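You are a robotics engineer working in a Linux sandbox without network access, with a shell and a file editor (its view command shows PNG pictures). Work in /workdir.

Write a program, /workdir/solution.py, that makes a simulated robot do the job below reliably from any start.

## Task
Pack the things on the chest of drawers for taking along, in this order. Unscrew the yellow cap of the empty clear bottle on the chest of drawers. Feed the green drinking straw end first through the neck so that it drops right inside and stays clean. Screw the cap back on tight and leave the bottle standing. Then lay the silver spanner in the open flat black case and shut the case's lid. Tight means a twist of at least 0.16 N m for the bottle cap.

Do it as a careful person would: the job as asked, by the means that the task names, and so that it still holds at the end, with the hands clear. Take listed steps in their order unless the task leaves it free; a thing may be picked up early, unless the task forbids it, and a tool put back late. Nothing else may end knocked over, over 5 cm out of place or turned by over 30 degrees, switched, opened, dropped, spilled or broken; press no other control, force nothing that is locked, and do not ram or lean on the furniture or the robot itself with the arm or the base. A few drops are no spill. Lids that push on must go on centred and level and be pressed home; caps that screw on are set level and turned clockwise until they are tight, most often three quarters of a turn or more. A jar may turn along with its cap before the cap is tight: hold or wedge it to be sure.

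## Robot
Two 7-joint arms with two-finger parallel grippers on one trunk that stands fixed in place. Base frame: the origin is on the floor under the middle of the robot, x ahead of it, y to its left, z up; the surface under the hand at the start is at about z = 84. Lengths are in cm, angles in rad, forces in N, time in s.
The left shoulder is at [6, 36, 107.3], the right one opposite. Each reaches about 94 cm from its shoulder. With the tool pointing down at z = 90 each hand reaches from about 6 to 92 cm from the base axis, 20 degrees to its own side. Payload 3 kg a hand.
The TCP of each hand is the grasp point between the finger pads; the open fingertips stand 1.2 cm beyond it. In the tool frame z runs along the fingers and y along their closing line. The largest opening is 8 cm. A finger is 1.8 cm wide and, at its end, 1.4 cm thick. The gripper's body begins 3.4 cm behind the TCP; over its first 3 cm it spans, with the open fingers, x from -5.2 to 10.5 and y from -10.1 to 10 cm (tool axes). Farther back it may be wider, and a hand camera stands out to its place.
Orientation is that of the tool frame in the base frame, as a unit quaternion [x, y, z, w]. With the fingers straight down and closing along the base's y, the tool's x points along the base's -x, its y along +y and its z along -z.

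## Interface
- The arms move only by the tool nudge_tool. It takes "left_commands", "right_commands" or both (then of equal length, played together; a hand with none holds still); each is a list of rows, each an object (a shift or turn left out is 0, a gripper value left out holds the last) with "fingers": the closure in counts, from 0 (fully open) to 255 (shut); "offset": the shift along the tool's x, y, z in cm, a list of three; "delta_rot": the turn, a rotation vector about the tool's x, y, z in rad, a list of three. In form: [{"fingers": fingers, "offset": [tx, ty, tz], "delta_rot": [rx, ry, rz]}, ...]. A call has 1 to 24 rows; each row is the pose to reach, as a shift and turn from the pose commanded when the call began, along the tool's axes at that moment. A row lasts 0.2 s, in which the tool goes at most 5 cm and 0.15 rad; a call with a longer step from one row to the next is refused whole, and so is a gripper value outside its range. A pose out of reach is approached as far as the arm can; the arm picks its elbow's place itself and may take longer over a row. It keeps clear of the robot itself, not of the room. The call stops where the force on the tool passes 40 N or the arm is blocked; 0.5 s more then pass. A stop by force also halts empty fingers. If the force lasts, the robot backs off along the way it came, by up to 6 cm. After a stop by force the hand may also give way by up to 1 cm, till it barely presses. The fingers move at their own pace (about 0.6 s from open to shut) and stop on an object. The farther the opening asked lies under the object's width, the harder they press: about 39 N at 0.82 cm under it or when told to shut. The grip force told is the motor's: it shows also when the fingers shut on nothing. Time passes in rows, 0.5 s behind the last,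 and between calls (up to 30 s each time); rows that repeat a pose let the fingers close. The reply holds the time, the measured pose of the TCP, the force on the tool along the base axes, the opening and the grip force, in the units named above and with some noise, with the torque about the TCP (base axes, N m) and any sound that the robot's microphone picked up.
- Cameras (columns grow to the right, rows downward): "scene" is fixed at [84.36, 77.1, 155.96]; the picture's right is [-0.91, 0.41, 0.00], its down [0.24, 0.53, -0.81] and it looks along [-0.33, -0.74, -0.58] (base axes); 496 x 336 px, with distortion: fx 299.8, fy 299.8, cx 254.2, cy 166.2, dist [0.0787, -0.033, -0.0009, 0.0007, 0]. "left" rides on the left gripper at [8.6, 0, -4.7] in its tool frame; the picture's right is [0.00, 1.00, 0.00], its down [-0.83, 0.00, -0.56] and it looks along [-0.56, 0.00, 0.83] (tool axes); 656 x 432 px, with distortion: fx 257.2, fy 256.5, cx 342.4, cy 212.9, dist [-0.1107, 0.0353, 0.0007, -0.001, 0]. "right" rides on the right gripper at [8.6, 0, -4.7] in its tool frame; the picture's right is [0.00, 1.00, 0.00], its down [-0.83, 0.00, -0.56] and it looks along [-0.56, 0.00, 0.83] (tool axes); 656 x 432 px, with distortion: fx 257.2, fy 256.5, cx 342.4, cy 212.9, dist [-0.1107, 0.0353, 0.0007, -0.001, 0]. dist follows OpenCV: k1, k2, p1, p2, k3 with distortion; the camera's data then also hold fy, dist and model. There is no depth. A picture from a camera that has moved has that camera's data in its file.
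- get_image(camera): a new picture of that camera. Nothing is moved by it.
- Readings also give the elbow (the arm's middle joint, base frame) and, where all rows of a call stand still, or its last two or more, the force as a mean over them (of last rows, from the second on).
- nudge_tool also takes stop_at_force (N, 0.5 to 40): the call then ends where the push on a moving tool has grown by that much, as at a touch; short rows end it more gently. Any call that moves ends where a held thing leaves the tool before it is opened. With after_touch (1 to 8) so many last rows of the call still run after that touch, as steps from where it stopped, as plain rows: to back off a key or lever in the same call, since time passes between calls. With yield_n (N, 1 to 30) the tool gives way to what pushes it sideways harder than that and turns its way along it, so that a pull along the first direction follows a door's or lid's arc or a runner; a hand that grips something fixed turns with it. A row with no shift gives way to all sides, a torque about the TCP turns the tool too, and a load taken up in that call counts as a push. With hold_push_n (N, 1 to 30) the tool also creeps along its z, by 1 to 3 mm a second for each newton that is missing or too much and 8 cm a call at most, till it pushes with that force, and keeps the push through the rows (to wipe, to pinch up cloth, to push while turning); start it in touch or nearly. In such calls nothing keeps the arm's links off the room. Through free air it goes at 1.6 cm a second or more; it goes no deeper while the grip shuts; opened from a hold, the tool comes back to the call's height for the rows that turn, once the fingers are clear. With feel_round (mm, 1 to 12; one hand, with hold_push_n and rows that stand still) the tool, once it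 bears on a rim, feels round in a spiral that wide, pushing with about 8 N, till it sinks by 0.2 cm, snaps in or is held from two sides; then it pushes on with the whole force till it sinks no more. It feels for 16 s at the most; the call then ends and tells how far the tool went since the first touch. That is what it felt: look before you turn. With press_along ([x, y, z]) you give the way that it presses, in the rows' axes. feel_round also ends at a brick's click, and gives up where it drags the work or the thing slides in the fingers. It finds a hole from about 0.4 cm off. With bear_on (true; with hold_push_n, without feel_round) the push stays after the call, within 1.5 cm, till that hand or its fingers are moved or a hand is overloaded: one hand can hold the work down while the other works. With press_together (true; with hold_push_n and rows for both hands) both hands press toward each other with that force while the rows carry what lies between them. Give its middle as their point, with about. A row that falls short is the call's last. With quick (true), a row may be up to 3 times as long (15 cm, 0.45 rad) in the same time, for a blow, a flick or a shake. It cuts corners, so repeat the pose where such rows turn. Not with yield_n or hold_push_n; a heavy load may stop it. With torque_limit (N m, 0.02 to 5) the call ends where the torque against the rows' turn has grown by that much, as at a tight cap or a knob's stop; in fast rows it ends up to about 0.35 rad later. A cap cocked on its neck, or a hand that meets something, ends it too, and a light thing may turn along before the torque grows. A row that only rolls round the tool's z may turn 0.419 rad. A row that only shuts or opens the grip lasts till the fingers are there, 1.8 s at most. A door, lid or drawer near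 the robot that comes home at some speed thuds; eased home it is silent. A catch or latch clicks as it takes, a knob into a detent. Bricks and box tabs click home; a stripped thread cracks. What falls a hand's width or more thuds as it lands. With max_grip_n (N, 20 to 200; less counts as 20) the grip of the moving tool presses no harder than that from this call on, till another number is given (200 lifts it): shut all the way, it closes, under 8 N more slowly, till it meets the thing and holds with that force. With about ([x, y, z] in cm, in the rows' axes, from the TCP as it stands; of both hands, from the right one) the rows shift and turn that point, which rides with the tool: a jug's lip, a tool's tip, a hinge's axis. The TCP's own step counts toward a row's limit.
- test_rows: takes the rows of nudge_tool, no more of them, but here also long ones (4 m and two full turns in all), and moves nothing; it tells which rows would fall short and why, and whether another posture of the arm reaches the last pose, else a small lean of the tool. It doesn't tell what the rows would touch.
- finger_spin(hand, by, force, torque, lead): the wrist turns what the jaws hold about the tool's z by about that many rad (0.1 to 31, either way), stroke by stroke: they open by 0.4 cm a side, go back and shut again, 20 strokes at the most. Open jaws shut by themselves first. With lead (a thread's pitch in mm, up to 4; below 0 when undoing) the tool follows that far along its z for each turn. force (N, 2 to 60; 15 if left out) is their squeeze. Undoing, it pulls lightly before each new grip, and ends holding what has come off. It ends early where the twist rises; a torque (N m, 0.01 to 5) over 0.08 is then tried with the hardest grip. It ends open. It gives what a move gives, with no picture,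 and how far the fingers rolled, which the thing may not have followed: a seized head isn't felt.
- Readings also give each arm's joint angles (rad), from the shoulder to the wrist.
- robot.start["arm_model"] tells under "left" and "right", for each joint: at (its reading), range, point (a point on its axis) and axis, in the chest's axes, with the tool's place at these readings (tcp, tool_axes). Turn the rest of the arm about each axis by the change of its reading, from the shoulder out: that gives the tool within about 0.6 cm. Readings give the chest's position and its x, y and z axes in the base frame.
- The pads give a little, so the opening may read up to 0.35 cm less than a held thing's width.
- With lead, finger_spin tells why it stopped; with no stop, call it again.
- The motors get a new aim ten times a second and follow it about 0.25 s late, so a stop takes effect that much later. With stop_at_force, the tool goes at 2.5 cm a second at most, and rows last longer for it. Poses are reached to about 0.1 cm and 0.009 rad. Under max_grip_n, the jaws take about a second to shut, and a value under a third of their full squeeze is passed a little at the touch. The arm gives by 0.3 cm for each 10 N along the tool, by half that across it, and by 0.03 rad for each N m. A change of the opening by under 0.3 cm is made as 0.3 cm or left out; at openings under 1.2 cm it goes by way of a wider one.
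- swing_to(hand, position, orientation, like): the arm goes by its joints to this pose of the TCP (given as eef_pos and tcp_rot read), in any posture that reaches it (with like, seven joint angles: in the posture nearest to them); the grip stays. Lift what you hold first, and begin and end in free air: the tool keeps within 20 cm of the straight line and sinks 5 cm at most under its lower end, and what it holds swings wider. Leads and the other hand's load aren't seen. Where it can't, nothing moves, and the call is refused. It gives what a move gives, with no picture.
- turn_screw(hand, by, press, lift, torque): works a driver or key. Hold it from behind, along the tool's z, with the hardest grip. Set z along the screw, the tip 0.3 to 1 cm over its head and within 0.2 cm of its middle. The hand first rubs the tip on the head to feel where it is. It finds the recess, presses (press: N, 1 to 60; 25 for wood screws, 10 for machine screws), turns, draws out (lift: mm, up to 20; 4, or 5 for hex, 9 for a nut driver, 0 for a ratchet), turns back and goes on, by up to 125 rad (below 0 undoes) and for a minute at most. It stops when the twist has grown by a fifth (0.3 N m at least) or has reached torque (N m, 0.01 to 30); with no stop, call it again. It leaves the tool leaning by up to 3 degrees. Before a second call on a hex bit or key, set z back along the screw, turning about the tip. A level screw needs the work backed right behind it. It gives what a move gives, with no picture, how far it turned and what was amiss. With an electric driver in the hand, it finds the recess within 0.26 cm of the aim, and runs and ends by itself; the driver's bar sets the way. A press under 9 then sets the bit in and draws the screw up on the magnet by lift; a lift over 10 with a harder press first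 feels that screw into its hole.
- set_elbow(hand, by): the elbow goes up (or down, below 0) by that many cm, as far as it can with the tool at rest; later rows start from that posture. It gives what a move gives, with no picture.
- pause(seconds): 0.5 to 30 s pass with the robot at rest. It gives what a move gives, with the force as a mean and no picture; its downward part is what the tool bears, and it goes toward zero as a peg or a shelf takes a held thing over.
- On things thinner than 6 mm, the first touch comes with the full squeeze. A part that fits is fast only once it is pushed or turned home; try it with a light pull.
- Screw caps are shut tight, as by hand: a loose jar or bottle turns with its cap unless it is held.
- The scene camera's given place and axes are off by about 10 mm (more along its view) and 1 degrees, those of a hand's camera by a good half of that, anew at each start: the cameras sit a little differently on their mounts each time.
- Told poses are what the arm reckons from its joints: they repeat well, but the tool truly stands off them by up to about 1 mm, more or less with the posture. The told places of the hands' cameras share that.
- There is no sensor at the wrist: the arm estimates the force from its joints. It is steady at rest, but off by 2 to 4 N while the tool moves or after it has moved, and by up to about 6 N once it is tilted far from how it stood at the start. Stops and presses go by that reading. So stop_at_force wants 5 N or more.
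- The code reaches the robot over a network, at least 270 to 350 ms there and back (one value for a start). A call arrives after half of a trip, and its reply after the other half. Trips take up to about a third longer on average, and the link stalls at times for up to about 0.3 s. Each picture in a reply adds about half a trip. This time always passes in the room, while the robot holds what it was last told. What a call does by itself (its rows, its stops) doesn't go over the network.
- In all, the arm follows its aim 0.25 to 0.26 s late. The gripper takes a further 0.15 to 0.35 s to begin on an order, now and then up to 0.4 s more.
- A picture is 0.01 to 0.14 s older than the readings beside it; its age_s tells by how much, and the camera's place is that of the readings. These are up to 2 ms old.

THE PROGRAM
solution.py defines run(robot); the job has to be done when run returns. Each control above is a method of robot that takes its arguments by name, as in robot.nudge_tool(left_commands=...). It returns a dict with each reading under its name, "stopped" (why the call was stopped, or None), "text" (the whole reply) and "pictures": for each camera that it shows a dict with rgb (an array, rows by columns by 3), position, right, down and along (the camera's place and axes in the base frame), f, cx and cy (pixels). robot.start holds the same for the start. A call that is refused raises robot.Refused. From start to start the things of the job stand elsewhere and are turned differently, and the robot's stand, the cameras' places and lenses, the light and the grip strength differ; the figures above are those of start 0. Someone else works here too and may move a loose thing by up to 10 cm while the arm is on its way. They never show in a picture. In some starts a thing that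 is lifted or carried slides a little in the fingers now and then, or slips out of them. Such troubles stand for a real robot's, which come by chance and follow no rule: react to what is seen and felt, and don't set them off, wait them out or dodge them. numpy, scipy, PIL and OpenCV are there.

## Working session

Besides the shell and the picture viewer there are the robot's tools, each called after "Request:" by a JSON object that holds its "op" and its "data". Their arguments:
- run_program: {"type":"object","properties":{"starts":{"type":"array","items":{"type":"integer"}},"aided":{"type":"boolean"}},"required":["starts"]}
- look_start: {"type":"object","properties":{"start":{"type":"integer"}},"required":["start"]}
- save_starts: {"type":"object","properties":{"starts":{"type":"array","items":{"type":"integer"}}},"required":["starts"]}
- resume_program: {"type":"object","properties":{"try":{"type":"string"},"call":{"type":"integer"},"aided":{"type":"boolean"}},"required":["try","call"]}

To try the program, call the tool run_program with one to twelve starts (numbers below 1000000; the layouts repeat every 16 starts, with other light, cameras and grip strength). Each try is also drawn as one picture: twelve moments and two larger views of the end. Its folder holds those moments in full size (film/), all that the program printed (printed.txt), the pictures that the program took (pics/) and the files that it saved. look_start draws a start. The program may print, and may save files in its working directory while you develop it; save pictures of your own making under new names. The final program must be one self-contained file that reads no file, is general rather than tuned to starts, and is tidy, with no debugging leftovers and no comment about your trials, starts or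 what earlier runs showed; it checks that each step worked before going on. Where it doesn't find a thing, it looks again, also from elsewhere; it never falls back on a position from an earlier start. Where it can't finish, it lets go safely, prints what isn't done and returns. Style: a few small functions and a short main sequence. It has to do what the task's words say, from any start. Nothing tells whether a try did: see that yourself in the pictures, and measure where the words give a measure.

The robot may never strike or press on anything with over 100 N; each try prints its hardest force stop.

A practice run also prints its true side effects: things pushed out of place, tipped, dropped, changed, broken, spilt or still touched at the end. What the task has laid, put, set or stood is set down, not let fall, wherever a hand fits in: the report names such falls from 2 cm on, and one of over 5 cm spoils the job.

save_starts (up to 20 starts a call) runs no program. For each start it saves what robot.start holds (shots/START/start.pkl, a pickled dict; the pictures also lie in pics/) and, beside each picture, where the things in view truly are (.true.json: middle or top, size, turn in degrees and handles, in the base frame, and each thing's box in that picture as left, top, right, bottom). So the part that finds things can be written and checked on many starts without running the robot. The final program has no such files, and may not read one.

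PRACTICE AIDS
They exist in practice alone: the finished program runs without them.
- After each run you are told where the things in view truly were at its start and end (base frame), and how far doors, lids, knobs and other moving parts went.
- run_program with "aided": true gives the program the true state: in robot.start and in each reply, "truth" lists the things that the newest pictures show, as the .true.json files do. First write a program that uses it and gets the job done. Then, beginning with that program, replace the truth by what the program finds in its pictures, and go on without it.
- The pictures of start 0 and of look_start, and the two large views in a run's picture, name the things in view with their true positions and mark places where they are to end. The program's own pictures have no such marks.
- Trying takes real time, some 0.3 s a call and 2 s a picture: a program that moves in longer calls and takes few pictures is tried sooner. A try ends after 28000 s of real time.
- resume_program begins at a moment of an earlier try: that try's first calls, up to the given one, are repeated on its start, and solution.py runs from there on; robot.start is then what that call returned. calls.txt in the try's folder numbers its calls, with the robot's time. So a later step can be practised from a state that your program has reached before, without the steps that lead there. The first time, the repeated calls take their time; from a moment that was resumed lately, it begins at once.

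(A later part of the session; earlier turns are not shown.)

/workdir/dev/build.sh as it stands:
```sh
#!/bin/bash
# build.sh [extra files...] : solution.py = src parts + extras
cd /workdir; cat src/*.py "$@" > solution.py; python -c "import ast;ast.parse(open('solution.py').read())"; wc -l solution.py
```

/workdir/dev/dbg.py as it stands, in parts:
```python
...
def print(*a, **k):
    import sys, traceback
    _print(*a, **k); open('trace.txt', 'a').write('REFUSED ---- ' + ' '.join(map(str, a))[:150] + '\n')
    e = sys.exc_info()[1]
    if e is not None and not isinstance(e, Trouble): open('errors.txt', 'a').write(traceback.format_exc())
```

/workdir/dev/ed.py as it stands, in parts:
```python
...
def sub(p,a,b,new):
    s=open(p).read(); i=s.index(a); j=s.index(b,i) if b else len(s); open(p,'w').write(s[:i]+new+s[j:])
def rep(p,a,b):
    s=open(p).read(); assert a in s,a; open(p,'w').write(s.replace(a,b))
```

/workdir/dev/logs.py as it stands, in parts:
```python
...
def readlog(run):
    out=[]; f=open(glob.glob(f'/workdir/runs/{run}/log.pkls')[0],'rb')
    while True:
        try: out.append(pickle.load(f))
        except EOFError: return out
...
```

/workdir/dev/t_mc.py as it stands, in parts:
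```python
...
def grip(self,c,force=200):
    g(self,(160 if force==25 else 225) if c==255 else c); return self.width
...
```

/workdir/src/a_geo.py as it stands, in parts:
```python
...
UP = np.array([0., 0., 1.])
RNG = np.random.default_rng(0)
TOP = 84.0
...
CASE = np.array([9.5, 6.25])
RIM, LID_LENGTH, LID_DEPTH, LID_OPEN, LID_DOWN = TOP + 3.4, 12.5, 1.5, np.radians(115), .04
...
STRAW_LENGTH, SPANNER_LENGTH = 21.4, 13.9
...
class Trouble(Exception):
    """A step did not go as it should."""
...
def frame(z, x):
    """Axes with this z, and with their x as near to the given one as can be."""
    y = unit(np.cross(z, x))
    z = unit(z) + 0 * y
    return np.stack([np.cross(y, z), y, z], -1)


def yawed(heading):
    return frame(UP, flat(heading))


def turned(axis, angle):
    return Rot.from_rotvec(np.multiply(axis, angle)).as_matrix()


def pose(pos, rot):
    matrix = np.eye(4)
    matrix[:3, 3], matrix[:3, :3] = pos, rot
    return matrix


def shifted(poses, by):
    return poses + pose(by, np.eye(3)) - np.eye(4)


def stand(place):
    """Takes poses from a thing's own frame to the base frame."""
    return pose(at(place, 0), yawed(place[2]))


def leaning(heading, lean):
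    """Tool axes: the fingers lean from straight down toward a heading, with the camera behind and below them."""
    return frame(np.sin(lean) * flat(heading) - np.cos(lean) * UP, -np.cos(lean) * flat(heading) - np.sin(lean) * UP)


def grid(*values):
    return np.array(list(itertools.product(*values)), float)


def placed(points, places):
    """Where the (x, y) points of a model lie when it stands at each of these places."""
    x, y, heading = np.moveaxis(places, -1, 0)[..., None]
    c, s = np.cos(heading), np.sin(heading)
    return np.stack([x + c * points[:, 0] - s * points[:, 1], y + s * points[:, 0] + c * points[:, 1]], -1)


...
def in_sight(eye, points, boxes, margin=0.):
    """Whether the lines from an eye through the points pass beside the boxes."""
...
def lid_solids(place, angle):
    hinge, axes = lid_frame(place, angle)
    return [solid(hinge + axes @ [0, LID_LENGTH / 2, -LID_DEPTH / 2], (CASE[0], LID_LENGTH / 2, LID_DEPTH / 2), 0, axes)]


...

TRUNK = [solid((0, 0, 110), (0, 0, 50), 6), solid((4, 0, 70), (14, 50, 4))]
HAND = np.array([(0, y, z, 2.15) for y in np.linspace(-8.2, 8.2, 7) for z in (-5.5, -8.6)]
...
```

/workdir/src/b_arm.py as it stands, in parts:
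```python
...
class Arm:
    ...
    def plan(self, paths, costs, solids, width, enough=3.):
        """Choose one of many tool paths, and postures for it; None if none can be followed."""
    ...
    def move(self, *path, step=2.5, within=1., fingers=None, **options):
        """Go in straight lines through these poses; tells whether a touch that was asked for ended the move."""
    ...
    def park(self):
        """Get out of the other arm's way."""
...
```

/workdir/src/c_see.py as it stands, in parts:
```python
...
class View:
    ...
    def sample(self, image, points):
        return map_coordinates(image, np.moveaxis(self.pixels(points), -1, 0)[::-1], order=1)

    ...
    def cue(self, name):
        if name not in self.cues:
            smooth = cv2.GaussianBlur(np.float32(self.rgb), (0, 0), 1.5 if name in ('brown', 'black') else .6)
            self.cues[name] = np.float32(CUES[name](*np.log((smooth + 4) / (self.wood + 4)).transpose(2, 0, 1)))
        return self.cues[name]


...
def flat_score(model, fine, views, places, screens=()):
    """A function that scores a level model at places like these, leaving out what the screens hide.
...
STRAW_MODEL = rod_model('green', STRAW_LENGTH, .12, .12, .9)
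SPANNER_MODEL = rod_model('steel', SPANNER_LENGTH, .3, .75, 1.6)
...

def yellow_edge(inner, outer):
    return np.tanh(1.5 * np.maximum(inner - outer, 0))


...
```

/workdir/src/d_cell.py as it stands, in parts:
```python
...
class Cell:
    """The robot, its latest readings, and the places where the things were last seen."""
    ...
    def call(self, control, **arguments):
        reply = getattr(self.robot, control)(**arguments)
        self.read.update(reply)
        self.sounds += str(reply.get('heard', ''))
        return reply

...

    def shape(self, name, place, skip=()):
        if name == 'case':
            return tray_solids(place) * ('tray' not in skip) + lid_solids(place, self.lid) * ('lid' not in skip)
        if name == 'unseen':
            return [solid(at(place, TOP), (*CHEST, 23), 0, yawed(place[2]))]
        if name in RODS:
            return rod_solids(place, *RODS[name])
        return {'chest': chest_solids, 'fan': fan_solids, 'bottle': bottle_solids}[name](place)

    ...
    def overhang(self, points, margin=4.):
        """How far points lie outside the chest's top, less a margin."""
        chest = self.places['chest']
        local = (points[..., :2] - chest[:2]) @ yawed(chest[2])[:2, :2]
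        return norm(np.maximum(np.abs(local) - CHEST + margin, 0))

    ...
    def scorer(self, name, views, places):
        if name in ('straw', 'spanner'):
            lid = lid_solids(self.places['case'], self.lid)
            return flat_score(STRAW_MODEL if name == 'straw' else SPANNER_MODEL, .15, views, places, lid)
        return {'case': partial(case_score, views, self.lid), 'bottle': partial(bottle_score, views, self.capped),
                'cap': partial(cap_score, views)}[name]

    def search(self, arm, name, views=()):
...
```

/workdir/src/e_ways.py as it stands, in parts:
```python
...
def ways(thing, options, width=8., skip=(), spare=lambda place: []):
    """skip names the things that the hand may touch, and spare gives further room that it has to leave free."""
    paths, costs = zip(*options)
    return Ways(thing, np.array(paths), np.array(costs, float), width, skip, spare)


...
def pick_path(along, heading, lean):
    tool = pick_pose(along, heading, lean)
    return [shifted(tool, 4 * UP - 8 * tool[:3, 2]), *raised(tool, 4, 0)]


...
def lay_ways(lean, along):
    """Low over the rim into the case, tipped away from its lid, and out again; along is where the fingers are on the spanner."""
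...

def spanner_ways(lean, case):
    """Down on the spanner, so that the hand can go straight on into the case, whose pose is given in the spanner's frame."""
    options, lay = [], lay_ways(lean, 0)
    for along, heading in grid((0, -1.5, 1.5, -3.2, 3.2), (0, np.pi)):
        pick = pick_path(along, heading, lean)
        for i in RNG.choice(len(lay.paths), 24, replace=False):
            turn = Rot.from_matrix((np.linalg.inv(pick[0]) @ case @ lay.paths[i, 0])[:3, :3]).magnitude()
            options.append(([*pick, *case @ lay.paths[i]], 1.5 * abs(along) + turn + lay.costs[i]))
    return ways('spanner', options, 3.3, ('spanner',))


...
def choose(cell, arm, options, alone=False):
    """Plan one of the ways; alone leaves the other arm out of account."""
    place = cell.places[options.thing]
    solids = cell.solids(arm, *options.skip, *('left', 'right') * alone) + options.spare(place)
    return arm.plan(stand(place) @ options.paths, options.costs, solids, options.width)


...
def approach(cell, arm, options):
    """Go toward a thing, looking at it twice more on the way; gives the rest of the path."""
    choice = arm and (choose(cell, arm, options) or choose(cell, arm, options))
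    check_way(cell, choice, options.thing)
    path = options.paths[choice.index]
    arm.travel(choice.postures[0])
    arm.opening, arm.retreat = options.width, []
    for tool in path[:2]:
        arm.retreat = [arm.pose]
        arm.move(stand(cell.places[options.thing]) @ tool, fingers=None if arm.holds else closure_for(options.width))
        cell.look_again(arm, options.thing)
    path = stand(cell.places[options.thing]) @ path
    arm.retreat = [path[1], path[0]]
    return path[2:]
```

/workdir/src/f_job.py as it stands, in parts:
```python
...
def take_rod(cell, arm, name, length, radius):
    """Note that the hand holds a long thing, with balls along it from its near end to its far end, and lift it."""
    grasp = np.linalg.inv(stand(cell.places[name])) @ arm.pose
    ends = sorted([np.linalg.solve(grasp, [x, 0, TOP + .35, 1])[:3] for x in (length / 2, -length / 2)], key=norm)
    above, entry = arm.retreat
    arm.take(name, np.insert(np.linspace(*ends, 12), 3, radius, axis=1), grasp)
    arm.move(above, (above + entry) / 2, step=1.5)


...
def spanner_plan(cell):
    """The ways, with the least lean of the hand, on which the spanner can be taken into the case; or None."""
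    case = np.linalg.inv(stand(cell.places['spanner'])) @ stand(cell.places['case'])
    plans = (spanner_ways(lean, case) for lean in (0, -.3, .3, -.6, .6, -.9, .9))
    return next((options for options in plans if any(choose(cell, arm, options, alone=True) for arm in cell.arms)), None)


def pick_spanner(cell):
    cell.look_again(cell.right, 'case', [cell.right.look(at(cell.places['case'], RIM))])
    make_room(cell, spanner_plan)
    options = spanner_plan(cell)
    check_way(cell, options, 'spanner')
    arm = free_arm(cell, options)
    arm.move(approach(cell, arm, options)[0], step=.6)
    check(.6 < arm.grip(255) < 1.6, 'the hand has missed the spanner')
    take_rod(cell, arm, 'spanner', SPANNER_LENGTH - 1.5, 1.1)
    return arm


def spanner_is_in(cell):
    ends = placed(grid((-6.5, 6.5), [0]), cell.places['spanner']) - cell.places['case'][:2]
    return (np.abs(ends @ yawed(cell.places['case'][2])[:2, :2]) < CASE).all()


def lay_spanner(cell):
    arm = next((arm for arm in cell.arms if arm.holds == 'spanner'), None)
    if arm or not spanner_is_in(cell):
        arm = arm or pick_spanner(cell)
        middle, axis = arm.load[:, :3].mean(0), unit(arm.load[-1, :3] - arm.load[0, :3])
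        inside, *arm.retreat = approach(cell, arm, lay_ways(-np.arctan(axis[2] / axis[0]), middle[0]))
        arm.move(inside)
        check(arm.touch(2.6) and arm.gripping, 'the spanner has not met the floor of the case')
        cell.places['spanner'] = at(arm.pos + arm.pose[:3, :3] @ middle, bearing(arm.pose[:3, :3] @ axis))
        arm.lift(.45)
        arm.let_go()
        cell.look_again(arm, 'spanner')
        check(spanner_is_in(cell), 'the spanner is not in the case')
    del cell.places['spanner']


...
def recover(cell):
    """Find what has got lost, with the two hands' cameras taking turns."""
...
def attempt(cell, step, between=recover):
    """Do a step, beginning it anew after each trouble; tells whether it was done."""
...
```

```bash
cd /workdir && cp -r src dev/src_038 && cd dev && cat > e1.py <<'E'
from ed import *
rep(A, '''TRUNK = [''', '''def resting(places, case):
    """How high the spanner's middle lies at these places, and its slope: it may lie in the case or on its rim."""
    along, slopes = np.linspace(-.48, .48, 29) * SPANNER_LENGTH, np.linspace(-.5, .5, 41)
    local = (placed(grid(along, [0]), places) - case[:2]) @ yawed(case[2])[:2, :2]
    inside = (CASE - np.abs(local)).min(-1)
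    ground = np.select([inside > .5, inside > 0], [.4, RIM - TOP])
    lifts = (ground[..., None, :] - np.outer(slopes, along)).max(-1)
    return lifts.min(-1), slopes[lifts.argmin(-1)]


TRUNK = [''')
rep(C, '''def yellow_edge(''', '''def spanner_score(views, case, lid, on_top, blurred, places):
    """on_top scores the places at which the spanner lies on the bare top; the others are looked up at their heights."""
    scores, (lifts, slopes) = on_top(blurred, places), resting(places, case)
    high = lifts > .1

    def shown(points):
        heights = TOP + .35 + lifts[high, None] + slopes[high, None] * points[:, 0]
        points, total, seen = np.dstack([placed(points * .97, places[high]), heights]), .003, .01
        for view in views:
            weight = view.sample(view.free, points) * in_sight(view.eye, points, lid)
            image = cv2.GaussianBlur(view.cue('steel'), (0, 0), 3) if blurred else view.cue('steel')
            total, seen = total + weight * view.sample(image, points), seen + weight
        return (total / seen).mean(-1)

    scores[high] = sum(weight * np.max([shown(points) for points in groups], 0) for _, _, groups, weight in SPANNER_MODEL)
    return scores


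def yellow_edge(''')
sub(D, "        if name in ('straw', 'spanner'):\n            lid =", "        return {'case': partial(case_score", '''        if name in ('straw', 'spanner'):
            case = self.places['case']
            lid = lid_solids(case, self.lid)
            on_top = flat_score(STRAW_MODEL if name == 'straw' else SPANNER_MODEL, .15, views, places, lid)
            return on_top if name == 'straw' else partial(spanner_score, views, case, lid, on_top)
''')
rep(D, '''    def shape(self, name''', '''    def frame_of(self, name):
        """Takes poses from a thing's own frame to the base frame, also where the spanner lies on the case's rim."""
        lift, slope = resting(self.places[name], self.places['case']) if name == 'spanner' else (0, 0)
        return stand(self.places[name]) @ shifted(tilted((0, -1, 0), np.arctan(slope)), lift * UP)

    def on_rim(self):
        return resting(self.places['spanner'], self.places['case'])[0] > 1

    def shape(self, name''')
rep(A, '''def leaning(''', '''def tilted(axis, angle):
    """Turns poses about a level axis through the middle of a flat thing, in that thing's frame."""
    rot, middle = turned(axis, angle), (TOP + .3) * UP
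    return pose(middle - rot @ middle, rot)


def leaning(''')
rep(E, '''    place = cell.places[options.thing]
    solids = cell.solids(arm, *options.skip, *('left', 'right') * alone) + options.spare(place)
    return arm.plan(stand(place) @ options.paths''', '''    solids = cell.solids(arm, *options.skip, *('left', 'right') * alone) + options.spare(cell.places[options.thing])
    return arm.plan(cell.frame_of(options.thing) @ options.paths''')
rep(E, 'stand(cell.places[options.thing])', 'cell.frame_of(options.thing)')
sub(E, 'def spanner_ways', "    return ways('spanner'", '''def spanner_ways(lean, case, on_rim):
    """Down on the spanner, so that the hand can go straight on into the case, whose pose is given in the spanner's frame.

    On the rim there is room under the spanner, so the fingers go deeper and may tip aside.
    """
    options, lay = [], lay_ways(lean, 0)
    for along, heading, tip in grid((0, -1.5, 1.5, -3.2, 3.2), (0, np.pi), (0, -.35, .35) if on_rim else [0]):
        pick = tilted((1, 0, 0), tip) @ shifted(pick_path(along, heading, lean), -.6 * on_rim * UP)
        for i in RNG.choice(len(lay.paths), 24, replace=False):
            turn = Rot.from_matrix((np.linalg.inv(pick[0]) @ case @ lay.paths[i, 0])[:3, :3]).magnitude()
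            options.append(([*pick, *case @ lay.paths[i]], 1.5 * abs(along) + 6 * abs(tip) + turn + lay.costs[i]))
''')
rep(F, "np.linalg.inv(stand(cell.places[name])) @ arm.pose", "np.linalg.inv(cell.frame_of(name)) @ arm.pose")
rep(F, "np.linalg.inv(stand(cell.places['spanner'])) @ stand(cell.places['case'])", "np.linalg.inv(cell.frame_of('spanner')) @ cell.frame_of('case')")
rep(F, "spanner_ways(lean, case) for", "spanner_ways(lean, case, cell.on_rim()) for")
sub(F, "def spanner_is_in", "def lay_spanner", '''def spanner_is_in(cell):
    return .1 < resting(cell.places['spanner'], cell.places['case'])[0] < 1


''')
rep(F, '''def pick_spanner(cell):
''', '''def pick_spanner(cell):
    cell.left.park()
''')
E
python e1.py && ./build.sh dev/dbg.py && cat smoke.py && time python smoke.py; cat logs.py; cat xlay.py; cat t_carry.py | head -50
```

```text
1644 solution.py
from logs import *
from fake import *
import time
log=readlog('035_start51'); V=mkviews(log); cell=Cell(Fake(3,Chain))
find_furniture(cell,V[:15])
for n in ('bottle','case','straw','spanner'): t=time.time(); cell.search(cell.left,n,V[:15]); print(n,cell.places[n],round(time.time()-t,1))
cell.search(cell.right,'straw',V[29:38]); print(cell.places['straw'])
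cell.places['bottle']=log[40]['places']['bottle']; print(straw_is_in(cell,V[38:41]))
log=readlog('035_start52'); V=mkviews(log); cell.places=log[28]['places']; print(straw_is_in(cell,V[28:30]),straw_is_in(cell,V[20:22]))
cell.left.holds='straw'
for i in (22,23,24,26,28): cell.read.update(log[i]['read']); cell.left.picture=lambda:V[i]; print(i,log[i]['tag'],cell.left.has_load())
bottle [58.62 11.53  0.  ] 2.4
case [67.9  -9.5   0.62] 6.2
straw [77.57 20.94  0.79] 1.6
spanner [44.39 -3.9   1.03] 5.7
[73.34 14.94  1.15]
False
True False
22 look_again<approach<pick_straw<feed_stra False
23 look_again<approach<pick_straw<feed_stra True
24 feed_straw<attempt True
26 feed_straw<attempt True
28 feed_straw<attempt False
import pickle,glob,sys
sys.path.insert(0,'/workdir/dev')
exec(''.join(open(f).read() for f in sorted(glob.glob('/workdir/src/*.py'))))
np.set_printoptions(precision=2,suppress=True,linewidth=200)
def readlog(run):
    out=[]; f=open(glob.glob(f'/workdir/runs/{run}/log.pkls')[0],'rb')
    while True:
        try: out.append(pickle.load(f))
        except EOFError: return out
def mkviews(log,mounts=None,chest=None):
    if mounts is None:
        mounts={l['cam']:l['mount'] for l in log}
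    V=[View(l['pic'],mounts[l['cam']],l['balls']) for l in log]
    chest=log[-1]['places']['chest'] if chest is None else chest
    for v in V: v.learn_wood(chest)
    return V
def sheet(ims,cols=3,w=656,gamma=.75,name='/workdir/dev/s.png'):
    h=w*ims[0].shape[0]//ims[0].shape[1]
    ims=[cv2.resize(i,(w,h),interpolation=cv2.INTER_AREA if w<i.shape[1] else cv2.INTER_CUBIC) for i in ims]
    while len(ims)%cols: ims.append(np.zeros_like(ims[0]))
    im=np.vstack([np.hstack(ims[i:i+cols]) for i in range(0,len(ims),cols)])
    cv2.imwrite(name,(255*(im/255)**gamma).astype(np.uint8))
def label(im,t):
    im=np.ascontiguousarray(im); cv2.putText(im,t,(5,22),0,.7,(0,255,255),2); return im
if __name__=='__main__':
    log=readlog(sys.argv[1]); idx=eval(sys.argv[2]) if len(sys.argv)>2 else range(len(log))
    sheet([label(log[i]['pic']['rgb'][:,:,::-1],f"{i} {log[i]['cam'][0]} {log[i]['tag']}") for i in idx],int(sys.argv[3]) if len(sys.argv)>3 else 3,int(sys.argv[4]) if len(sys.argv)>4 else 600)

LAYOUTS = [{'chest': [74.495, 9.58, -0.785], 'fan': [92.88, 24.146, -0.785], 'bottle': [65.0, 5.4, 0.0], 'straw': [74.0, 24.5, 0.785], 'spanner': [58.5, 18.2, 1.082], 'case': [56.5, -10.4, -2.077]}, {'chest': [78.095, 6.08, -0.785], 'fan': [96.48, 20.646, -0.785], 'bottle': [83.2, -7.7, 0.0], 'straw': [77.6, 21.0, 0.785], 'spanner': [41.7, -4.8, -2.094], 'case': [58.3, -17.0, -0.698]}, {'chest': [81.595, 2.58, -0.785], 'fan': [99.98, 17.146, -0.785], 'bottle': [74.8, -8.8, 0.0], 'straw': [81.1, 17.5, 0.785], 'spanner': [56.7, -1.0, 2.217], 'case': [62.8, -23.9, 2.566]}, {'chest': [78.095, 6.08, -0.785], 'fan': [96.48, 20.646, -0.785], 'bottle': [58.3, 11.4, 0.0], 'straw': [77.6, 21.0, 0.785], 'spanner': [44.3, -4.1, -2.112], 'case': [67.8, -9.7, 0.628]}, {'chest': [78.095, 6.08, -0.785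], 'fan': [96.48, 20.646, -0.785], 'bottle': [69.3, 3.0, 0.0], 'straw': [77.6, 21.0, 0.785], 'spanner': [55.2, -2.3, 0.716], 'case': [65.5, -15.2, -0.96]}, {'chest': [74.495, 9.58, -0.785], 'fan': [92.88, 24.146, -0.785], 'bottle': [70.6, 0.2, 0.0], 'straw': [74.0, 24.5, 0.785], 'spanner': [54.9, 4.3, 1.169], 'case': [60.0, -18.6, 0.279]}, {'chest': [78.095, 6.08, -0.785], 'fan': [96.48, 20.646, -0.785], 'bottle': [63.6, 16.3, 0.0], 'straw': [77.6, 21.0, 0.785], 'spanner': [55.2, 1.3, 1.134], 'case': [64.9, -19.9, 1.274]}, {'chest': [45.9, 59.5, 0.0], 'fan': [48.6, 82.8, 0.0], 'bottle': [62.5, 58.1, 0.0], 'straw': [35.0, 69.7, 1.571], 'spanner': [33.2, 38.8, 2.059], 'case': [55.4, 34.4, -1.431]}, {'chest': [78.095, 6.08, -0.785], 'fan': [96.48, 20.646, -0.785], 'bottle': [85.2, -3.5, 0.0], 'straw': [77.6, 21.0, 0.785], 'spanner': [57.1, 4.9, -1.518], 'case': [65.7, -16.2, -0.419]}, {'chest': [78.095, 6.08, -0.785], 'fan': [96.48, 20.646, -0.785], 'bottle': [74.0, -1.5, 0.0], 'straw': [77.6, 21.0, 0.785], 'spanner': [56.8, -9.6, -2.251], 'case': [67.0, -17.5, -2.443]}, {'chest': [81.595, 2.58, -0.785], 'fan': [99.98, 17.146, -0.785], 'bottle': [63.6, 7.8, 0.0], 'straw': [81.1, 17.5, 0.785], 'spanner': [75.4, -3.1, -0.611], 'case': [69.6, -19.0, -1.501]}, {'chest': [78.095, 6.08, -0.785], 'fan': [96.48, 20.646, -0.785], 'bottle': [63.2, 9.5, 0.0], 'straw': [77.6, 21.0, 0.785], 'spanner': [46.0, -6.4, 1.065], 'case': [71.9, -13.6, 1.588]}, {'chest': [81.595, 2.58, -0.785], 'fan': [99.98, 17.146, -0.785], 'bottle': [73.4, -1.7, 0.0], 'straw': [81.1, 17.5, 0.785], 'spanner': [55.4, -6.2, 0.244], 'case': [65.8, -14.8, -2.356]}, {'chest': [81.595, 2.58, -0.785], 'fan': [99.98, 17.146, -0.785], 'bottle': [82.0, -7.1, 0.0], 'straw': [81.1, 17.5, 0.785], 'spanner': [65.3, -3.9, -1.292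], 'case': [63.3, -25.5, 2.705]}, {'chest': [78.095, 13.18, -0.785], 'fan': [96.48, 27.746, -0.785], 'bottle': [81.1, 11.9, 0.0], 'straw': [77.6, 28.1, 0.785], 'spanner': [59.9, 16.3, -1.536], 'case': [68.9, -4.0, 2.897]}, {'chest': [74.495, 9.58, -0.785], 'fan': [92.88, 24.146, -0.785], 'bottle': [70.4, 9.8, 0.0], 'straw': [74.0, 24.5, 0.785], 'spanner': [43.6, 4.7, -1.815], 'case': [57.1, -15.1, 2.129]}]
def true_cell(robot):
    cell = Cell(robot); T = {t['name']: t for t in robot.start['truth']}
    def miss(L):
        return sum(norm(np.array(T[n].get('top', T[n].get('centre'))[:2]) - L[k][:2]) for n, k in (('empty bottle', 'bottle'), ('spanner', 'spanner'), ('tool case', 'case')) if n in T)
    cell.layout = int(np.argmin([miss(L) for L in LAYOUTS]))
    cell.places = {k: np.array(v) for k, v in LAYOUTS[cell.layout].items()}
    cell.look_again = lambda *a, **k: None
    return cell
def truth(cell, *names):
    T = {}
    for cam in ('scene', 'right', 'left'):
        T.update({t['name']: t for t in cell.call('get_image', camera=cam)['truth']})
        if all(n in T for n in names): break
    return [T.get(n) for n in names]
from logs import *
from fake import *
import time
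def mk(n,jit=0,rng=None):
    f=Fake(n,Chain); cell=Cell(f); cell.places=true_places(f.T); cell.look_again=lambda *a,**k:None
    return f,cell
if __name__=='__main__':
  for n in range(16):
    out=[]
    for rep in range(2):
        f,cell=mk(n); del cell.places['straw']; t0=time.time()
        tracks=[]
        old=Arm.route
        def route(self,goal,solids):
            r=old(self,goal,solids)
            if self.holds: tracks.append(self.chain.forward(r[0])[0][:,:3,3])
            return r
        Arm.route=route; g=Arm.grip
        def grip(self,c,force=200):
            g(self,225 if c==255 else c); return self.width
        Arm.grip=grip
        try:
            arm=pick_spanner(cell); q0=arm.q; T0=f.t
            middle, axis = arm.load[:, :3].mean(0), unit(arm.load[-1, :3] - arm.load[0, :3])
            approach(cell, arm, lay_ways(-np.arctan(axis[2] / axis[0]), middle[0])); c=cell.places["case"]
            p=np.vstack(tracks)
            out.append(f"zin{p[(np.abs((p-c)[:,:2]@yawed(c[2])[:2,:2])<[4,5]).all(1),2].max()-85.2:.1f} {arm.side[0]} along{middle[0]:.1f} lean{axis[2]:.1f} zmax{p[:,2].max():.0f} len{norm(np.diff(p,axis=0)).sum():.0f} over{cell.overhang(p,0).max():.0f} dq{np.abs(arm.q-q0).sum():.1f} cpu{time.time()-t0:.0f}")
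        except Trouble as e: out.append(str(e))
        Arm.route=old; Arm.grip=g
    print(n,' | '.join(out),flush=True)
real	0m20.564s
user	0m22.262s
sys	0m0.839s
```

```bash
cd /workdir/dev && cat > x_rim.py <<'E'

def run(robot):
    cell = Cell(robot); attempt(cell, survey)
    rng = np.random.default_rng(int(abs(cell.places['case'][0]) * 1000)); G = globals(); old = approach; todo = [4]
    def local(p):
        c = cell.places['case']; return np.r_[(np.array(p[:2]) - c[:2]) @ yawed(c[2])[:2, :2], np.degrees(p[2] - c[2]) % 180].round(1)
    def new(cell, arm, options):
        rest = old(cell, arm, options)
        if arm.holds == 'spanner' and todo[0]:
            todo[0] -= 1; C = cell.frame_of('case'); paths = []
            for _ in range(60):
                side = rng.integers(3); p = [(rng.uniform(-7, 7), -6), (9.3, rng.uniform(-5, 3)), (-9.3, rng.uniform(-5, 3))][side] + rng.normal(size=2) * 2.5
                up = shifted(arm.pose, rng.uniform(1, 6) * UP); goal = pose((C @ [*p, up[2, 3], 1])[:3], turned(UP, rng.uniform(-1.2, 1.2)) @ up[:3, :3])
                if cell.overhang(goal[:3, 3], 9) == 0: paths.append([up, goal])
            ch = arm.plan(np.array(paths), rng.uniform(0, 30, len(paths)), cell.solids(arm), 3.3)
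            arm.move(*paths[ch.index]); arm.retreat = [shifted(arm.pose, 5 * UP)]; arm.grip(150)
            cell.call('pause', seconds=1); raise Trouble('INJECT')
        return rest
    G['approach'] = new
    def rec(cell):
        try: recover(cell)
        finally:
            t = TRUTH['spanner']; print('  true', local([*t['centre'][:2], np.radians(t['turn'])]), round(t['centre'][2] - 84.3, 1), 'seen', local(cell.places['spanner']), np.round(resting(cell.places['spanner'], cell.places['case']), 2), cell.lost or '')
    print(attempt(cell, lay_spanner, rec))
E
python - <<'E'
from logs import *
print(readlog('037_start75')[-20]['truth']['spanner'])
E
```

```text
{'name': 'spanner', 'centre': [46.0, -6.4, 84.3], 'size': [13.9, 2.4, 0.7], 'yaw': 61.0, 'tilt': 1, 'foot_top_z': [83.9, 84.7], 'handles': [[46.0, -6.3, 84.3]], 't': 306.9}
```

```bash
cd /workdir/dev && sed -i "s/t\['turn'\]/t['yaw']/; s/84.3, 1), 'seen'/84.3, 1), t['tilt'], 'seen'/" x_rim.py && ./build.sh dev/dbg.py dev/x_rim.py
```

```text
1668 solution.py
```

Request:
{"op": "run_program", "data": {"starts": [0,1,2,3,4,5,8,13], "aided": true}}

```text
start 0: the program ran to its end; ended at 343 s after 176 calls; force stops 0; side effects: spanner was dropped, not set down; spanner doesn't lie flat; spanner was let fall 6 cm into its place; picture: runs/047_start0/film.png
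truly, at the start (base frame, cm): empty bottle middle [65.0, 5.4, 95.2], turned 145.0 degrees; drinking straw middle [74.0, 24.5, 84.3], turned 135.0 degrees; spare bottle top [65.0, 5.4, 84.4], turned 145.0 degrees; spanner middle [58.5, 18.2, 84.3], turned 62.0 degrees; tool case top [56.5, -10.4, 84.4], turned -119.0 degrees; tool case lid middle [65.6, -15.4, 92.8], turned to 115.0 degrees (shut 0.0, open 115.0); bottle cap middle [65.0, 5.4, 106.0], turned 145.0 degrees
truly, at the end (base frame, cm): empty bottle middle [65.5, 5.7, 95.2], turned 144.0 degrees; drinking straw middle [74.0, 24.5, 84.3], turned 135.0 degrees; spare bottle top [65.5, 5.7, 84.4], turned 144.0 degrees; spanner middle [64.2, -0.4, 86.9], turned 113.0 degrees; tool case top [56.5, -10.4, 84.4], turned -119.0 degrees; tool case lid middle [65.6, -15.4, 92.8], turned to 115.0 degrees (shut 0.0, open 115.0); bottle cap middle [65.5, 5.7, 106.0], turned 144.0 degrees; tool case middle [56.5, -10.4, 85.7], turned -119.0 degrees; desk fan plug middle [95.3, -1.9, 104.0], turned -135.0 degrees; desk fan vanes middle [91.7, 26.1, 110.5], turned to 0.0 degrees (shut 0.0, open 180.0); top chest drawer middle [70.3, 14.5, 71.4], slid to 0.0 (shut 0.0, open 34.3); desk fan speed dial middle [89.4, 27.8, 88.7], turned to 0.0 degrees (shut 0.0, open 120.0); desk fan middle [95.2, 23.8, 103.9], turned -125.0 degrees; desk fan cord middle [97.8, 4.4, 87.8]
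truly, parts that move: tool case lid turns from 0 (shut) to 115 (open) degrees: 115 at the start, 115 to 115 on the way, 115 at the end; desk fan vanes turns from 0 (shut) to 180 (open) degrees: 0 at the start, 0 to 0 on the way, 0 at the end; top chest drawer slides from 0 (shut) to 343 (open) mm: 0 at the start, 0 to 0 on the way, 0 at the end; desk fan speed dial turns from 0 (shut) to 120 (open) degrees: 0 at the start, 0 to 0 on the way, 0 at the end; second chest drawer slides from 0 (shut) to 343 (open) mm: 0 at the start, 0 to 0 on the way, 0 at the end
lay_spanner: INJECT
  true [-12.2   2.3  48.5] 2.6 110 seen [-26.5 -10.9 178.4] [0. 0.] {'spanner'}
lay_spanner: the spanner is not to be seen
  true [-12.2   2.3  48.5] 2.6 110 seen [-26.5 -10.9 178.4] [0. 0.] {'spanner'}
lay_spanner: the spanner is not to be seen
  true [-12.2   2.3  48.5] 2.6 110 seen [-26.5 -10.9 178.4] [0. 0.] {'spanner'}
lay_spanner: the spanner is not to be seen
  true [-12.2   2.3  48.5] 2.6 110 seen [-26.5 -10.9 178.4] [0. 0.] {'spanner'}
lay_spanner: the spanner is not to be seen
  true [-12.2   2.3  48.5] 2.6 110 seen [-26.5 -10.9 178.4] [0. 0.] {'spanner'}
lay_spanner: the spanner is not to be seen
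  true [-12.2   2.3  48.5] 2.6 110 seen [-26.5 -10.9 178.4] [0. 0.] {'spanner'}
lay_spanner: the spanner is not to be seen
  true [-12.2   2.3  48.5] 2.6 110 seen [-26.5 -10.9 178.4] [0. 0.] {'spanner'}
lay_spanner: the spanner is not to be seen
False

start 1: the program ran to its end; ended at 322 s after 165 calls; force stops 0; side effects: spanner doesn't lie flat; spanner was let fall 3 cm into its place; picture: runs/047_start1/film.png
truly, at the start (base frame, cm): empty bottle middle [83.2, -7.7, 95.2], turned -27.0 degrees; drinking straw middle [77.6, 21.0, 84.3], turned 135.0 degrees; spare bottle top [83.2, -7.7, 84.4], turned -27.0 degrees; spanner middle [41.7, -4.8, 84.3], turned -120.0 degrees; tool case top [58.3, -17.0, 84.4], turned -40.0 degrees; tool case lid middle [65.0, -9.1, 92.8], turned to 115.0 degrees (shut 0.0, open 115.0)
truly, at the end (base frame, cm): empty bottle middle [83.2, -7.7, 95.2], turned -27.0 degrees; drinking straw middle [77.6, 21.0, 84.3], turned 135.0 degrees; spare bottle top [83.2, -7.7, 84.4], turned -27.0 degrees; spanner middle [65.0, -16.6, 86.4], turned 152.0 degrees; tool case top [58.5, -17.1, 84.4], turned -40.0 degrees; tool case lid middle [65.1, -9.2, 92.8], turned to 115.0 degrees (shut 0.0, open 115.0); tool case middle [58.5, -17.1, 85.7], turned -40.0 degrees; bottle cap middle [83.2, -7.7, 106.0], turned -27.0 degrees
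truly, parts that move: tool case lid turns from 0 (shut) to 115 (open) degrees: 115 at the start, 115 to 115 on the way, 115 at the end; desk fan vanes turns from 0 (shut) to 180 (open) degrees: 0 at the start, 0 to 0 on the way, 0 at the end; top chest drawer slides from 0 (shut) to 343 (open) mm: 0 at the start, 0 to 0 on the way, 0 at the end; desk fan speed dial turns from 0 (shut) to 120 (open) degrees: 0 at the start, 0 to 0 on the way, 0 at the end
lay_spanner: INJECT
  true [ 12.3   1.  157.5] 2.2 160 seen [13.2 45.9 33.2] [0. 0.] 
lay_spanner: no hand can get at the spanner
  true [ 12.5   1.4 158.7] 2.2 160 seen [ 12.6   1.6 157.7] [ 2.17 -0.32] 
lay_spanner: INJECT
  true [-13.1   2.6  39.8] 2.0 18 seen [-12.7   3.   41.6] [2.  0.3] 
lay_spanner: INJECT
  true [4.4 4.  9.7] 2.1 165 seen [4.3 4.  9.2] [2.21 0.25] 
lay_spanner: no hand can get at the spanner
  true [ 4.4  4.1 10.5] 2.1 165 seen [4.3 4.3 8.1] [2.21 0.25] 
lay_spanner: no hand can get at the spanner
  true [ 4.2  4.5 11.6] 2.1 165 seen [ 4.3  4.6 11.2] [2.09 0.25] 
lay_spanner: no hand can get at the spanner
  true [ 4.3  4.5 11.6] 2.1 165 seen [ 4.3  4.6 10.4] [2.09 0.25] 
lay_spanner: no hand can get at the spanner
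False

start 2: the program ran to its end; ended at 366 s after 197 calls; force stops 0; side effects: tool case is still touched; picture: runs/047_start2/film.png
truly, at the start (base frame, cm): empty bottle middle [74.8, -8.8, 95.2], turned 48.0 degrees; drinking straw middle [81.1, 17.5, 84.3], turned 135.0 degrees; spare bottle top [74.8, -8.8, 84.4], turned 48.0 degrees; spanner middle [56.7, -1.0, 84.3], turned 127.0 degrees; tool case top [62.8, -23.9, 84.4], turned 147.0 degrees; tool case lid middle [57.2, -32.6, 92.8], turned to 115.0 degrees (shut 0.0, open 115.0); bottle cap middle [74.8, -8.8, 106.0], turned 48.0 degrees
truly, at the end (base frame, cm): empty bottle middle [74.8, -8.8, 95.2], turned 48.0 degrees; drinking straw middle [81.1, 17.5, 84.3], turned 135.0 degrees; spare bottle top [74.8, -8.8, 84.4], turned 48.0 degrees; spanner middle [75.6, -30.3, 85.9], turned -90.0 degrees; tool case top [64.3, -24.0, 84.4], turned 147.0 degrees; tool case lid middle [58.7, -32.6, 92.8], turned to 115.0 degrees (shut 0.0, open 115.0); tool case middle [64.3, -24.0, 85.7], turned 147.0 degrees; bottle cap middle [74.8, -8.8, 106.0], turned 48.0 degrees; desk fan plug middle [102.3, -9.0, 104.0], turned -135.0 degrees; top chest drawer middle [77.4, 7.4, 71.4], slid to 0.0 (shut 0.0, open 34.3); desk fan cord middle [104.9, -2.7, 87.8]
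truly, parts that move: tool case lid turns from 0 (shut) to 115 (open) degrees: 115 at the start, 115 to 115 on the way, 115 at the end; desk fan vanes turns from 0 (shut) to 180 (open) degrees: 0 at the start, 0 to 0 on the way, 0 at the end; top chest drawer slides from 0 (shut) to 343 (open) mm: 0 at the start, 0 to 0 on the way, 0 at the end; desk fan speed dial turns from 0 (shut) to 120 (open) degrees: 0 at the start, 0 to 0 on the way, 0 at the end; second chest drawer slides from 0 (shut) to 343 (open) mm: 0 at the start, 0 to 0 on the way, 0 at the end
lay_spanner: INJECT
  true [15.7 -0.7 96.2] -0.1 180 seen [15.8 -0.8 94.8] [0. 0.] 
lay_spanner: INJECT
  true [-12.3   1.3 135.4] 1.7 158 seen [-11.2   0.2 135.9] [2.4  0.35] 
lay_spanner: the right hand has not got to its aim
  true [-12.5   1.2 135.7] 1.7 158 seen [-12.3   1.  134.6] [2.11 0.3 ] 
lay_spanner: the right hand has not got to its aim
  true [-12.6   1.3 136.9] 1.8 158 seen [-12.5   1.3 138. ] [2.11 0.3 ] 
lay_spanner: the right hand has not got to its aim
  true [-12.7   1.4 136.5] 1.7 158 seen [-12.9   1.5 135.4] [1.96 0.28] 
lay_spanner: INJECT
  true [-12.2  -1.3 132.2] 1.8 157 seen [-11.4   1.4 133.8] [2.4  0.35] {'spanner'}
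lay_spanner: there is no place for the left camera
  true [-12.2  -1.3 132.2] 1.8 157 seen [-11.9  -1.4 129.7] [2.11 0.3 ] 
lay_spanner: the right hand has not got to its aim
False

start 3: the program ran to its end; ended at 214 s after 108 calls; force stops 0; side effects: spanner was dropped, not set down; spanner was let fall 9 cm into its place; picture: runs/047_start3/film.png
truly, at the start (base frame, cm): empty bottle middle [58.3, 11.4, 95.2], turned -76.0 degrees; drinking straw middle [77.6, 21.0, 84.3], turned 135.0 degrees; spare bottle top [58.3, 11.4, 84.4], turned -76.0 degrees; spanner middle [44.3, -4.1, 84.3], turned -121.0 degrees; tool case top [67.8, -9.7, 84.4], turned 36.0 degrees; tool case lid middle [61.8, -1.3, 92.8], turned to 115.0 degrees (shut 0.0, open 115.0); bottle cap middle [58.3, 11.4, 106.0], turned -76.0 degrees
truly, at the end (base frame, cm): empty bottle middle [58.3, 11.4, 95.2], turned -76.0 degrees; drinking straw middle [77.6, 21.0, 84.3], turned 135.0 degrees; spare bottle top [58.3, 11.4, 84.4], turned -76.0 degrees; spanner middle [69.6, -7.6, 85.4], turned -122.0 degrees; tool case top [67.8, -9.7, 84.4], turned 36.0 degrees; tool case lid middle [61.8, -1.3, 92.8], turned to 115.0 degrees (shut 0.0, open 115.0); desk fan plug middle [98.8, -5.5, 104.0], turned -135.0 degrees; desk fan speed dial middle [92.9, 24.3, 88.7], turned to 0.0 degrees (shut 0.0, open 120.0); desk fan cord middle [101.4, 0.9, 87.8]; desk fan middle [98.7, 20.2, 103.9], turned -125.0 degrees; desk fan vanes middle [95.3, 22.6, 110.5], turned to 0.0 degrees (shut 0.0, open 180.0); tool case middle [67.8, -9.7, 85.7], turned 36.0 degrees; bottle cap middle [58.3, 11.4, 106.0], turned -76.0 degrees; top chest drawer middle [73.9, 11.0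, 71.4], slid to 0.0 (shut 0.0, open 34.3)
truly, parts that move: tool case lid turns from 0 (shut) to 115 (open) degrees: 115 at the start, 115 to 115 on the way, 115 at the end; desk fan vanes turns from 0 (shut) to 180 (open) degrees: 0 at the start, 0 to 0 on the way, 0 at the end; top chest drawer slides from 0 (shut) to 343 (open) mm: 0 at the start, 0 to 0 on the way, 0 at the end; desk fan speed dial turns from 0 (shut) to 120 (open) degrees: 0 at the start, 0 to 0 on the way, 0 at the end; second chest drawer slides from 0 (shut) to 343 (open) mm: 0 at the start, 0 to 0 on the way, 0 at the end
lay_spanner: INJECT
  true [ 2.3  0.5 22.6] 1.1 90 seen [-16.   18.2  23.3] [0. 0.] {'spanner'}
lay_spanner: the spanner is not to be seen
  true [ 2.3  0.5 22.6] 1.1 90 seen [ 42.4  -2.8 176.5] [0. 0.] 
lay_spanner: no hand can get at the spanner
  true [ 2.6  0.6 22.3] 1.1 90 seen [ 42.6  -2.8 176.2] [0. 0.] {'spanner'}
lay_spanner: there is no place for the left camera
  true [ 2.6  0.6 22.3] 1.1 90 seen [ 42.6  -2.8 176.2] [0. 0.] {'spanner'}
lay_spanner: there is no place for the right camera
  true [ 2.6  0.6 22.3] 1.1 90 seen [ 42.6  -2.8 176.2] [0. 0.] {'spanner'}
lay_spanner: there is no place for the left camera
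  true [ 2.6  0.6 22.3] 1.1 90 seen [ 42.6  -2.8 176.2] [0. 0.] {'spanner'}
lay_spanner: there is no place for the right camera
  true [ 2.6  0.6 22.3] 1.1 90 seen [ 1.6 -0.3 23.3] [0.4 0. ] 
True

start 4: the program ran to its end; ended at 117 s after 62 calls; force stops 0; side effects: spanner was dropped, not set down; spanner was let fall 9 cm into its place; picture: runs/047_start4/film.png
truly, at the start (base frame, cm): empty bottle middle [69.3, 3.0, 95.2], turned 24.0 degrees; drinking straw middle [77.6, 21.0, 84.3], turned 135.0 degrees; spare bottle top [69.3, 3.0, 84.4], turned 24.0 degrees; spanner middle [55.2, -2.3, 84.3], turned 41.0 degrees; tool case top [65.5, -15.2, 84.4], turned -55.0 degrees; tool case lid middle [74.0, -9.2, 92.8], turned to 115.0 degrees (shut 0.0, open 115.0); bottle cap middle [69.3, 3.0, 106.0], turned 24.0 degrees
truly, at the end (base frame, cm): empty bottle middle [69.3, 3.0, 95.2], turned 24.0 degrees; drinking straw middle [77.6, 21.0, 84.3], turned 135.0 degrees; spare bottle top [69.3, 3.0, 84.4], turned 24.0 degrees; spanner middle [61.1, -15.8, 84.7], turned -57.0 degrees; tool case top [65.5, -15.2, 84.4], turned -55.0 degrees; tool case lid middle [74.0, -9.2, 92.8], turned to 115.0 degrees (shut 0.0, open 115.0); tool case middle [65.5, -15.2, 85.7], turned -55.0 degrees; bottle cap middle [69.3, 3.0, 106.0], turned 24.0 degrees; desk fan plug middle [98.8, -5.5, 104.0], turned -135.0 degrees; top chest drawer middle [73.9, 11.0, 71.4], slid to 0.0 (shut 0.0, open 34.3); desk fan cord middle [101.4, 0.9, 87.8]
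truly, parts that move: tool case lid turns from 0 (shut) to 115 (open) degrees: 115 at the start, 115 to 115 on the way, 115 at the end; desk fan vanes turns from 0 (shut) to 180 (open) degrees: 0 at the start, 0 to 0 on the way, 0 at the end; top chest drawer slides from 0 (shut) to 343 (open) mm: 0 at the start, 0 to 0 on the way, 0 at the end; desk fan speed dial turns from 0 (shut) to 120 (open) degrees: 0 at the start, 0 to 0 on the way, 0 at the end; second chest drawer slides from 0 (shut) to 343 (open) mm: 0 at the start, 0 to 0 on the way, 0 at the end
lay_spanner: INJECT
  true [ -2.7  -4.2 176.2] 0.4 1 seen [ -2.3  -4.  177.6] [0.4 0. ] 
True

start 5: the program ran to its end; ended at 152 s after 81 calls; force stops 0; side effects: spanner was dropped, not set down; spanner was let fall 6 cm into its place; picture: runs/047_start5/film.png
truly, at the start (base frame, cm): empty bottle middle [70.6, 0.2, 95.2], turned 111.0 degrees; drinking straw middle [74.0, 24.5, 84.3], turned 135.0 degrees; spare bottle top [70.6, 0.2, 84.4], turned 111.0 degrees; spanner middle [54.9, 4.3, 84.3], turned 67.0 degrees; tool case top [60.0, -18.6, 84.4], turned 16.0 degrees; tool case lid middle [57.1, -8.7, 92.8], turned to 115.0 degrees (shut 0.0, open 115.0); bottle cap middle [70.6, 0.2, 106.0], turned 111.0 degrees
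truly, at the end (base frame, cm): empty bottle middle [70.6, 0.2, 95.2], turned 111.0 degrees; drinking straw middle [74.0, 24.5, 84.3], turned 135.0 degrees; spare bottle top [70.6, 0.2, 84.4], turned 111.0 degrees; spanner middle [61.4, -18.3, 84.7], turned 14.0 degrees; tool case top [60.0, -18.6, 84.4], turned 16.0 degrees; tool case lid middle [57.1, -8.7, 92.8], turned to 115.0 degrees (shut 0.0, open 115.0); bottle cap middle [70.6, 0.2, 106.0], turned 111.0 degrees; desk fan plug middle [95.3, -1.9, 104.0], turned -135.0 degrees; desk fan vanes middle [91.7, 26.1, 110.5], turned to 0.0 degrees (shut 0.0, open 180.0); tool case middle [60.0, -18.6, 85.7], turned 16.0 degrees; desk fan middle [95.2, 23.8, 103.9], turned -125.0 degrees; desk fan cord middle [97.8, 4.4, 87.8]; desk fan speed dial middle [89.4, 27.8, 88.7], turned to 0.0 degrees (shut 0.0, open 120.0)
truly, parts that move: tool case lid turns from 0 (shut) to 115 (open) degrees: 115 at the start, 115 to 115 on the way, 115 at the end; desk fan vanes turns from 0 (shut) to 180 (open) degrees: 0 at the start, 0 to 0 on the way, 0 at the end; top chest drawer slides from 0 (shut) to 343 (open) mm: 0 at the start, 0 to 0 on the way, 0 at the end; desk fan speed dial turns from 0 (shut) to 120 (open) degrees: 0 at the start, 0 to 0 on the way, 0 at the end; second chest drawer slides from 0 (shut) to 343 (open) mm: 0 at the start, 0 to 0 on the way, 0 at the end
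lay_spanner: INJECT
  true [  1.5   1.1 177.1] 0.4 1 seen [ 47.7  41.3 173.6] [0. 0.] 
lay_spanner: no hand can get at the spanner
  true [  1.4   0.1 176.9] 0.4 1 seen [  1.   -0.2 177.1] [0.4 0. ] 
True

start 8: the program ran to its end; ended at 178 s after 94 calls; force stops 0; side effects: spanner was dropped, not set down; spanner was let fall 9 cm into its place; picture: runs/047_start8/film.png
truly, at the start (base frame, cm): empty bottle middle [85.2, -3.5, 95.2], turned 158.0 degrees; drinking straw middle [77.6, 21.0, 84.3], turned 135.0 degrees; spare bottle top [85.2, -3.5, 84.4], turned 158.0 degrees; spanner middle [57.1, 4.9, 84.3], turned -87.0 degrees; tool case top [65.7, -16.2, 84.4], turned -24.0 degrees; tool case lid middle [69.9, -6.8, 92.8], turned to 115.0 degrees (shut 0.0, open 115.0); desk fan vanes middle [95.3, 22.6, 110.5], turned to 0.0 degrees (shut 0.0, open 180.0); bottle cap middle [85.2, -3.5, 106.0], turned 158.0 degrees
truly, at the end (base frame, cm): empty bottle middle [85.2, -3.5, 95.2], turned 158.0 degrees; drinking straw middle [77.6, 21.0, 84.3], turned 135.0 degrees; spare bottle top [85.2, -3.5, 84.4], turned 158.0 degrees; spanner middle [64.2, -17.2, 84.7], turned 124.0 degrees; tool case top [65.7, -16.2, 84.4], turned -24.0 degrees; tool case lid middle [69.9, -6.8, 92.8], turned to 115.0 degrees (shut 0.0, open 115.0); tool case middle [65.7, -16.2, 85.7], turned -24.0 degrees; bottle cap middle [85.2, -3.5, 106.0], turned 158.0 degrees; desk fan plug middle [98.8, -5.5, 104.0], turned -135.0 degrees; top chest drawer middle [73.9, 11.0, 71.4], slid to 0.0 (shut 0.0, open 34.3); desk fan cord middle [101.4, 0.9, 87.8]
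truly, parts that move: tool case lid turns from 0 (shut) to 115 (open) degrees: 115 at the start, 115 to 115 on the way, 115 at the end; desk fan vanes turns from 0 (shut) to 180 (open) degrees: 0 at the start, 0 to 0 on the way, 0 at the end; top chest drawer slides from 0 (shut) to 343 (open) mm: 0 at the start, 0 to 0 on the way, 0 at the end; desk fan speed dial turns from 0 (shut) to 120 (open) degrees: 0 at the start, 0 to 0 on the way, 0 at the end; second chest drawer slides from 0 (shut) to 343 (open) mm: 0 at the start, 0 to 0 on the way, 0 at the end
lay_spanner: the spanner has moved
  true [-19.    8.5 116.6] 0.0 1 seen [-19.2   8.8 116.1] [0. 0.] 
lay_spanner: INJECT
  true [ -1.3  -1.7 146.6] 0.4 1 seen [ -1.2  -1.5 147. ] [0.4 0. ] 
True

start 13: the program ran to its end; ended at 312 s after 154 calls; force stops 0; side effects: spanner was dropped, not set down; spanner doesn't lie flat; spanner was let fall 6 cm into its place; picture: runs/047_start13/film.png
truly, at the start (base frame, cm): empty bottle middle [82.0, -7.1, 95.2], turned -55.0 degrees; drinking straw middle [81.1, 17.5, 84.3], turned 135.0 degrees; spare bottle top [82.0, -7.1, 84.4], turned -55.0 degrees; spanner middle [65.3, -3.9, 84.3], turned -74.0 degrees; tool case top [63.3, -25.5, 84.4], turned 155.0 degrees; tool case lid middle [59.0, -34.9, 92.8], turned to 115.0 degrees (shut 0.0, open 115.0); bottle cap middle [82.0, -7.1, 106.0], turned -55.0 degrees; tool case middle [63.3, -25.5, 85.7], turned 155.0 degrees
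truly, at the end (base frame, cm): empty bottle middle [82.0, -7.1, 95.2], turned -55.0 degrees; drinking straw middle [81.1, 17.5, 84.3], turned 135.0 degrees; spare bottle top [82.0, -7.1, 84.4], turned -55.0 degrees; spanner middle [71.2, -26.0, 86.7], turned 72.0 degrees; tool case top [63.3, -25.5, 84.4], turned 155.0 degrees; tool case lid middle [58.9, -34.9, 92.8], turned to 115.0 degrees (shut 0.0, open 115.0); tool case middle [63.3, -25.5, 85.7], turned 155.0 degrees; bottle cap middle [82.0, -7.1, 106.0], turned -55.0 degrees
truly, parts that move: tool case lid turns from 0 (shut) to 115 (open) degrees: 115 at the start, 115 to 115 on the way, 115 at the end; desk fan vanes turns from 0 (shut) to 180 (open) degrees: 0 at the start, 0 to 0 on the way, 0 at the end; top chest drawer slides from 0 (shut) to 343 (open) mm: 0 at the start, 0 to 0 on the way, 0 at the end; desk fan speed dial turns from 0 (shut) to 120 (open) degrees: 0 at the start, 0 to 0 on the way, 0 at the end; second chest drawer slides from 0 (shut) to 343 (open) mm: 0 at the start, 0 to 0 on the way, 0 at the end
lay_spanner: INJECT
  true [-6.  -3.  52.5] 2.3 17 seen [-10.3 -62.1  43. ] [0. 0.] 
lay_spanner: no hand can get at the spanner
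  true [-6.1 -3.1 52.4] 2.3 17 seen [-10.4 -62.2  42.9] [0. 0.] {'spanner'}
lay_spanner: there is no place for the right camera
  true [-6.1 -3.1 52.4] 2.3 17 seen [-10.4 -62.2  42.9] [0. 0.] {'spanner'}
lay_spanner: the spanner is not to be seen
  true [-6.1 -3.1 52.4] 2.3 17 seen [-10.4 -62.2  42.9] [0. 0.] {'spanner'}
lay_spanner: there is no place for the right camera
  true [-6.1 -3.1 52.4] 2.3 17 seen [-15.4 -45.2 167.9] [0. 0.] 
lay_spanner: no hand can get at the spanner
  true [-6.2 -3.1 51.5] 2.3 17 seen [-6.1 -3.3 53.6] [2.4 0.3] 
lay_spanner: INJECT
  true [-7.4 -2.8 96.8] 2.4 164 seen [ -9.4 -59.4  60. ] [0. 0.] 
lay_spanner: no hand can get at the spanner
False
```

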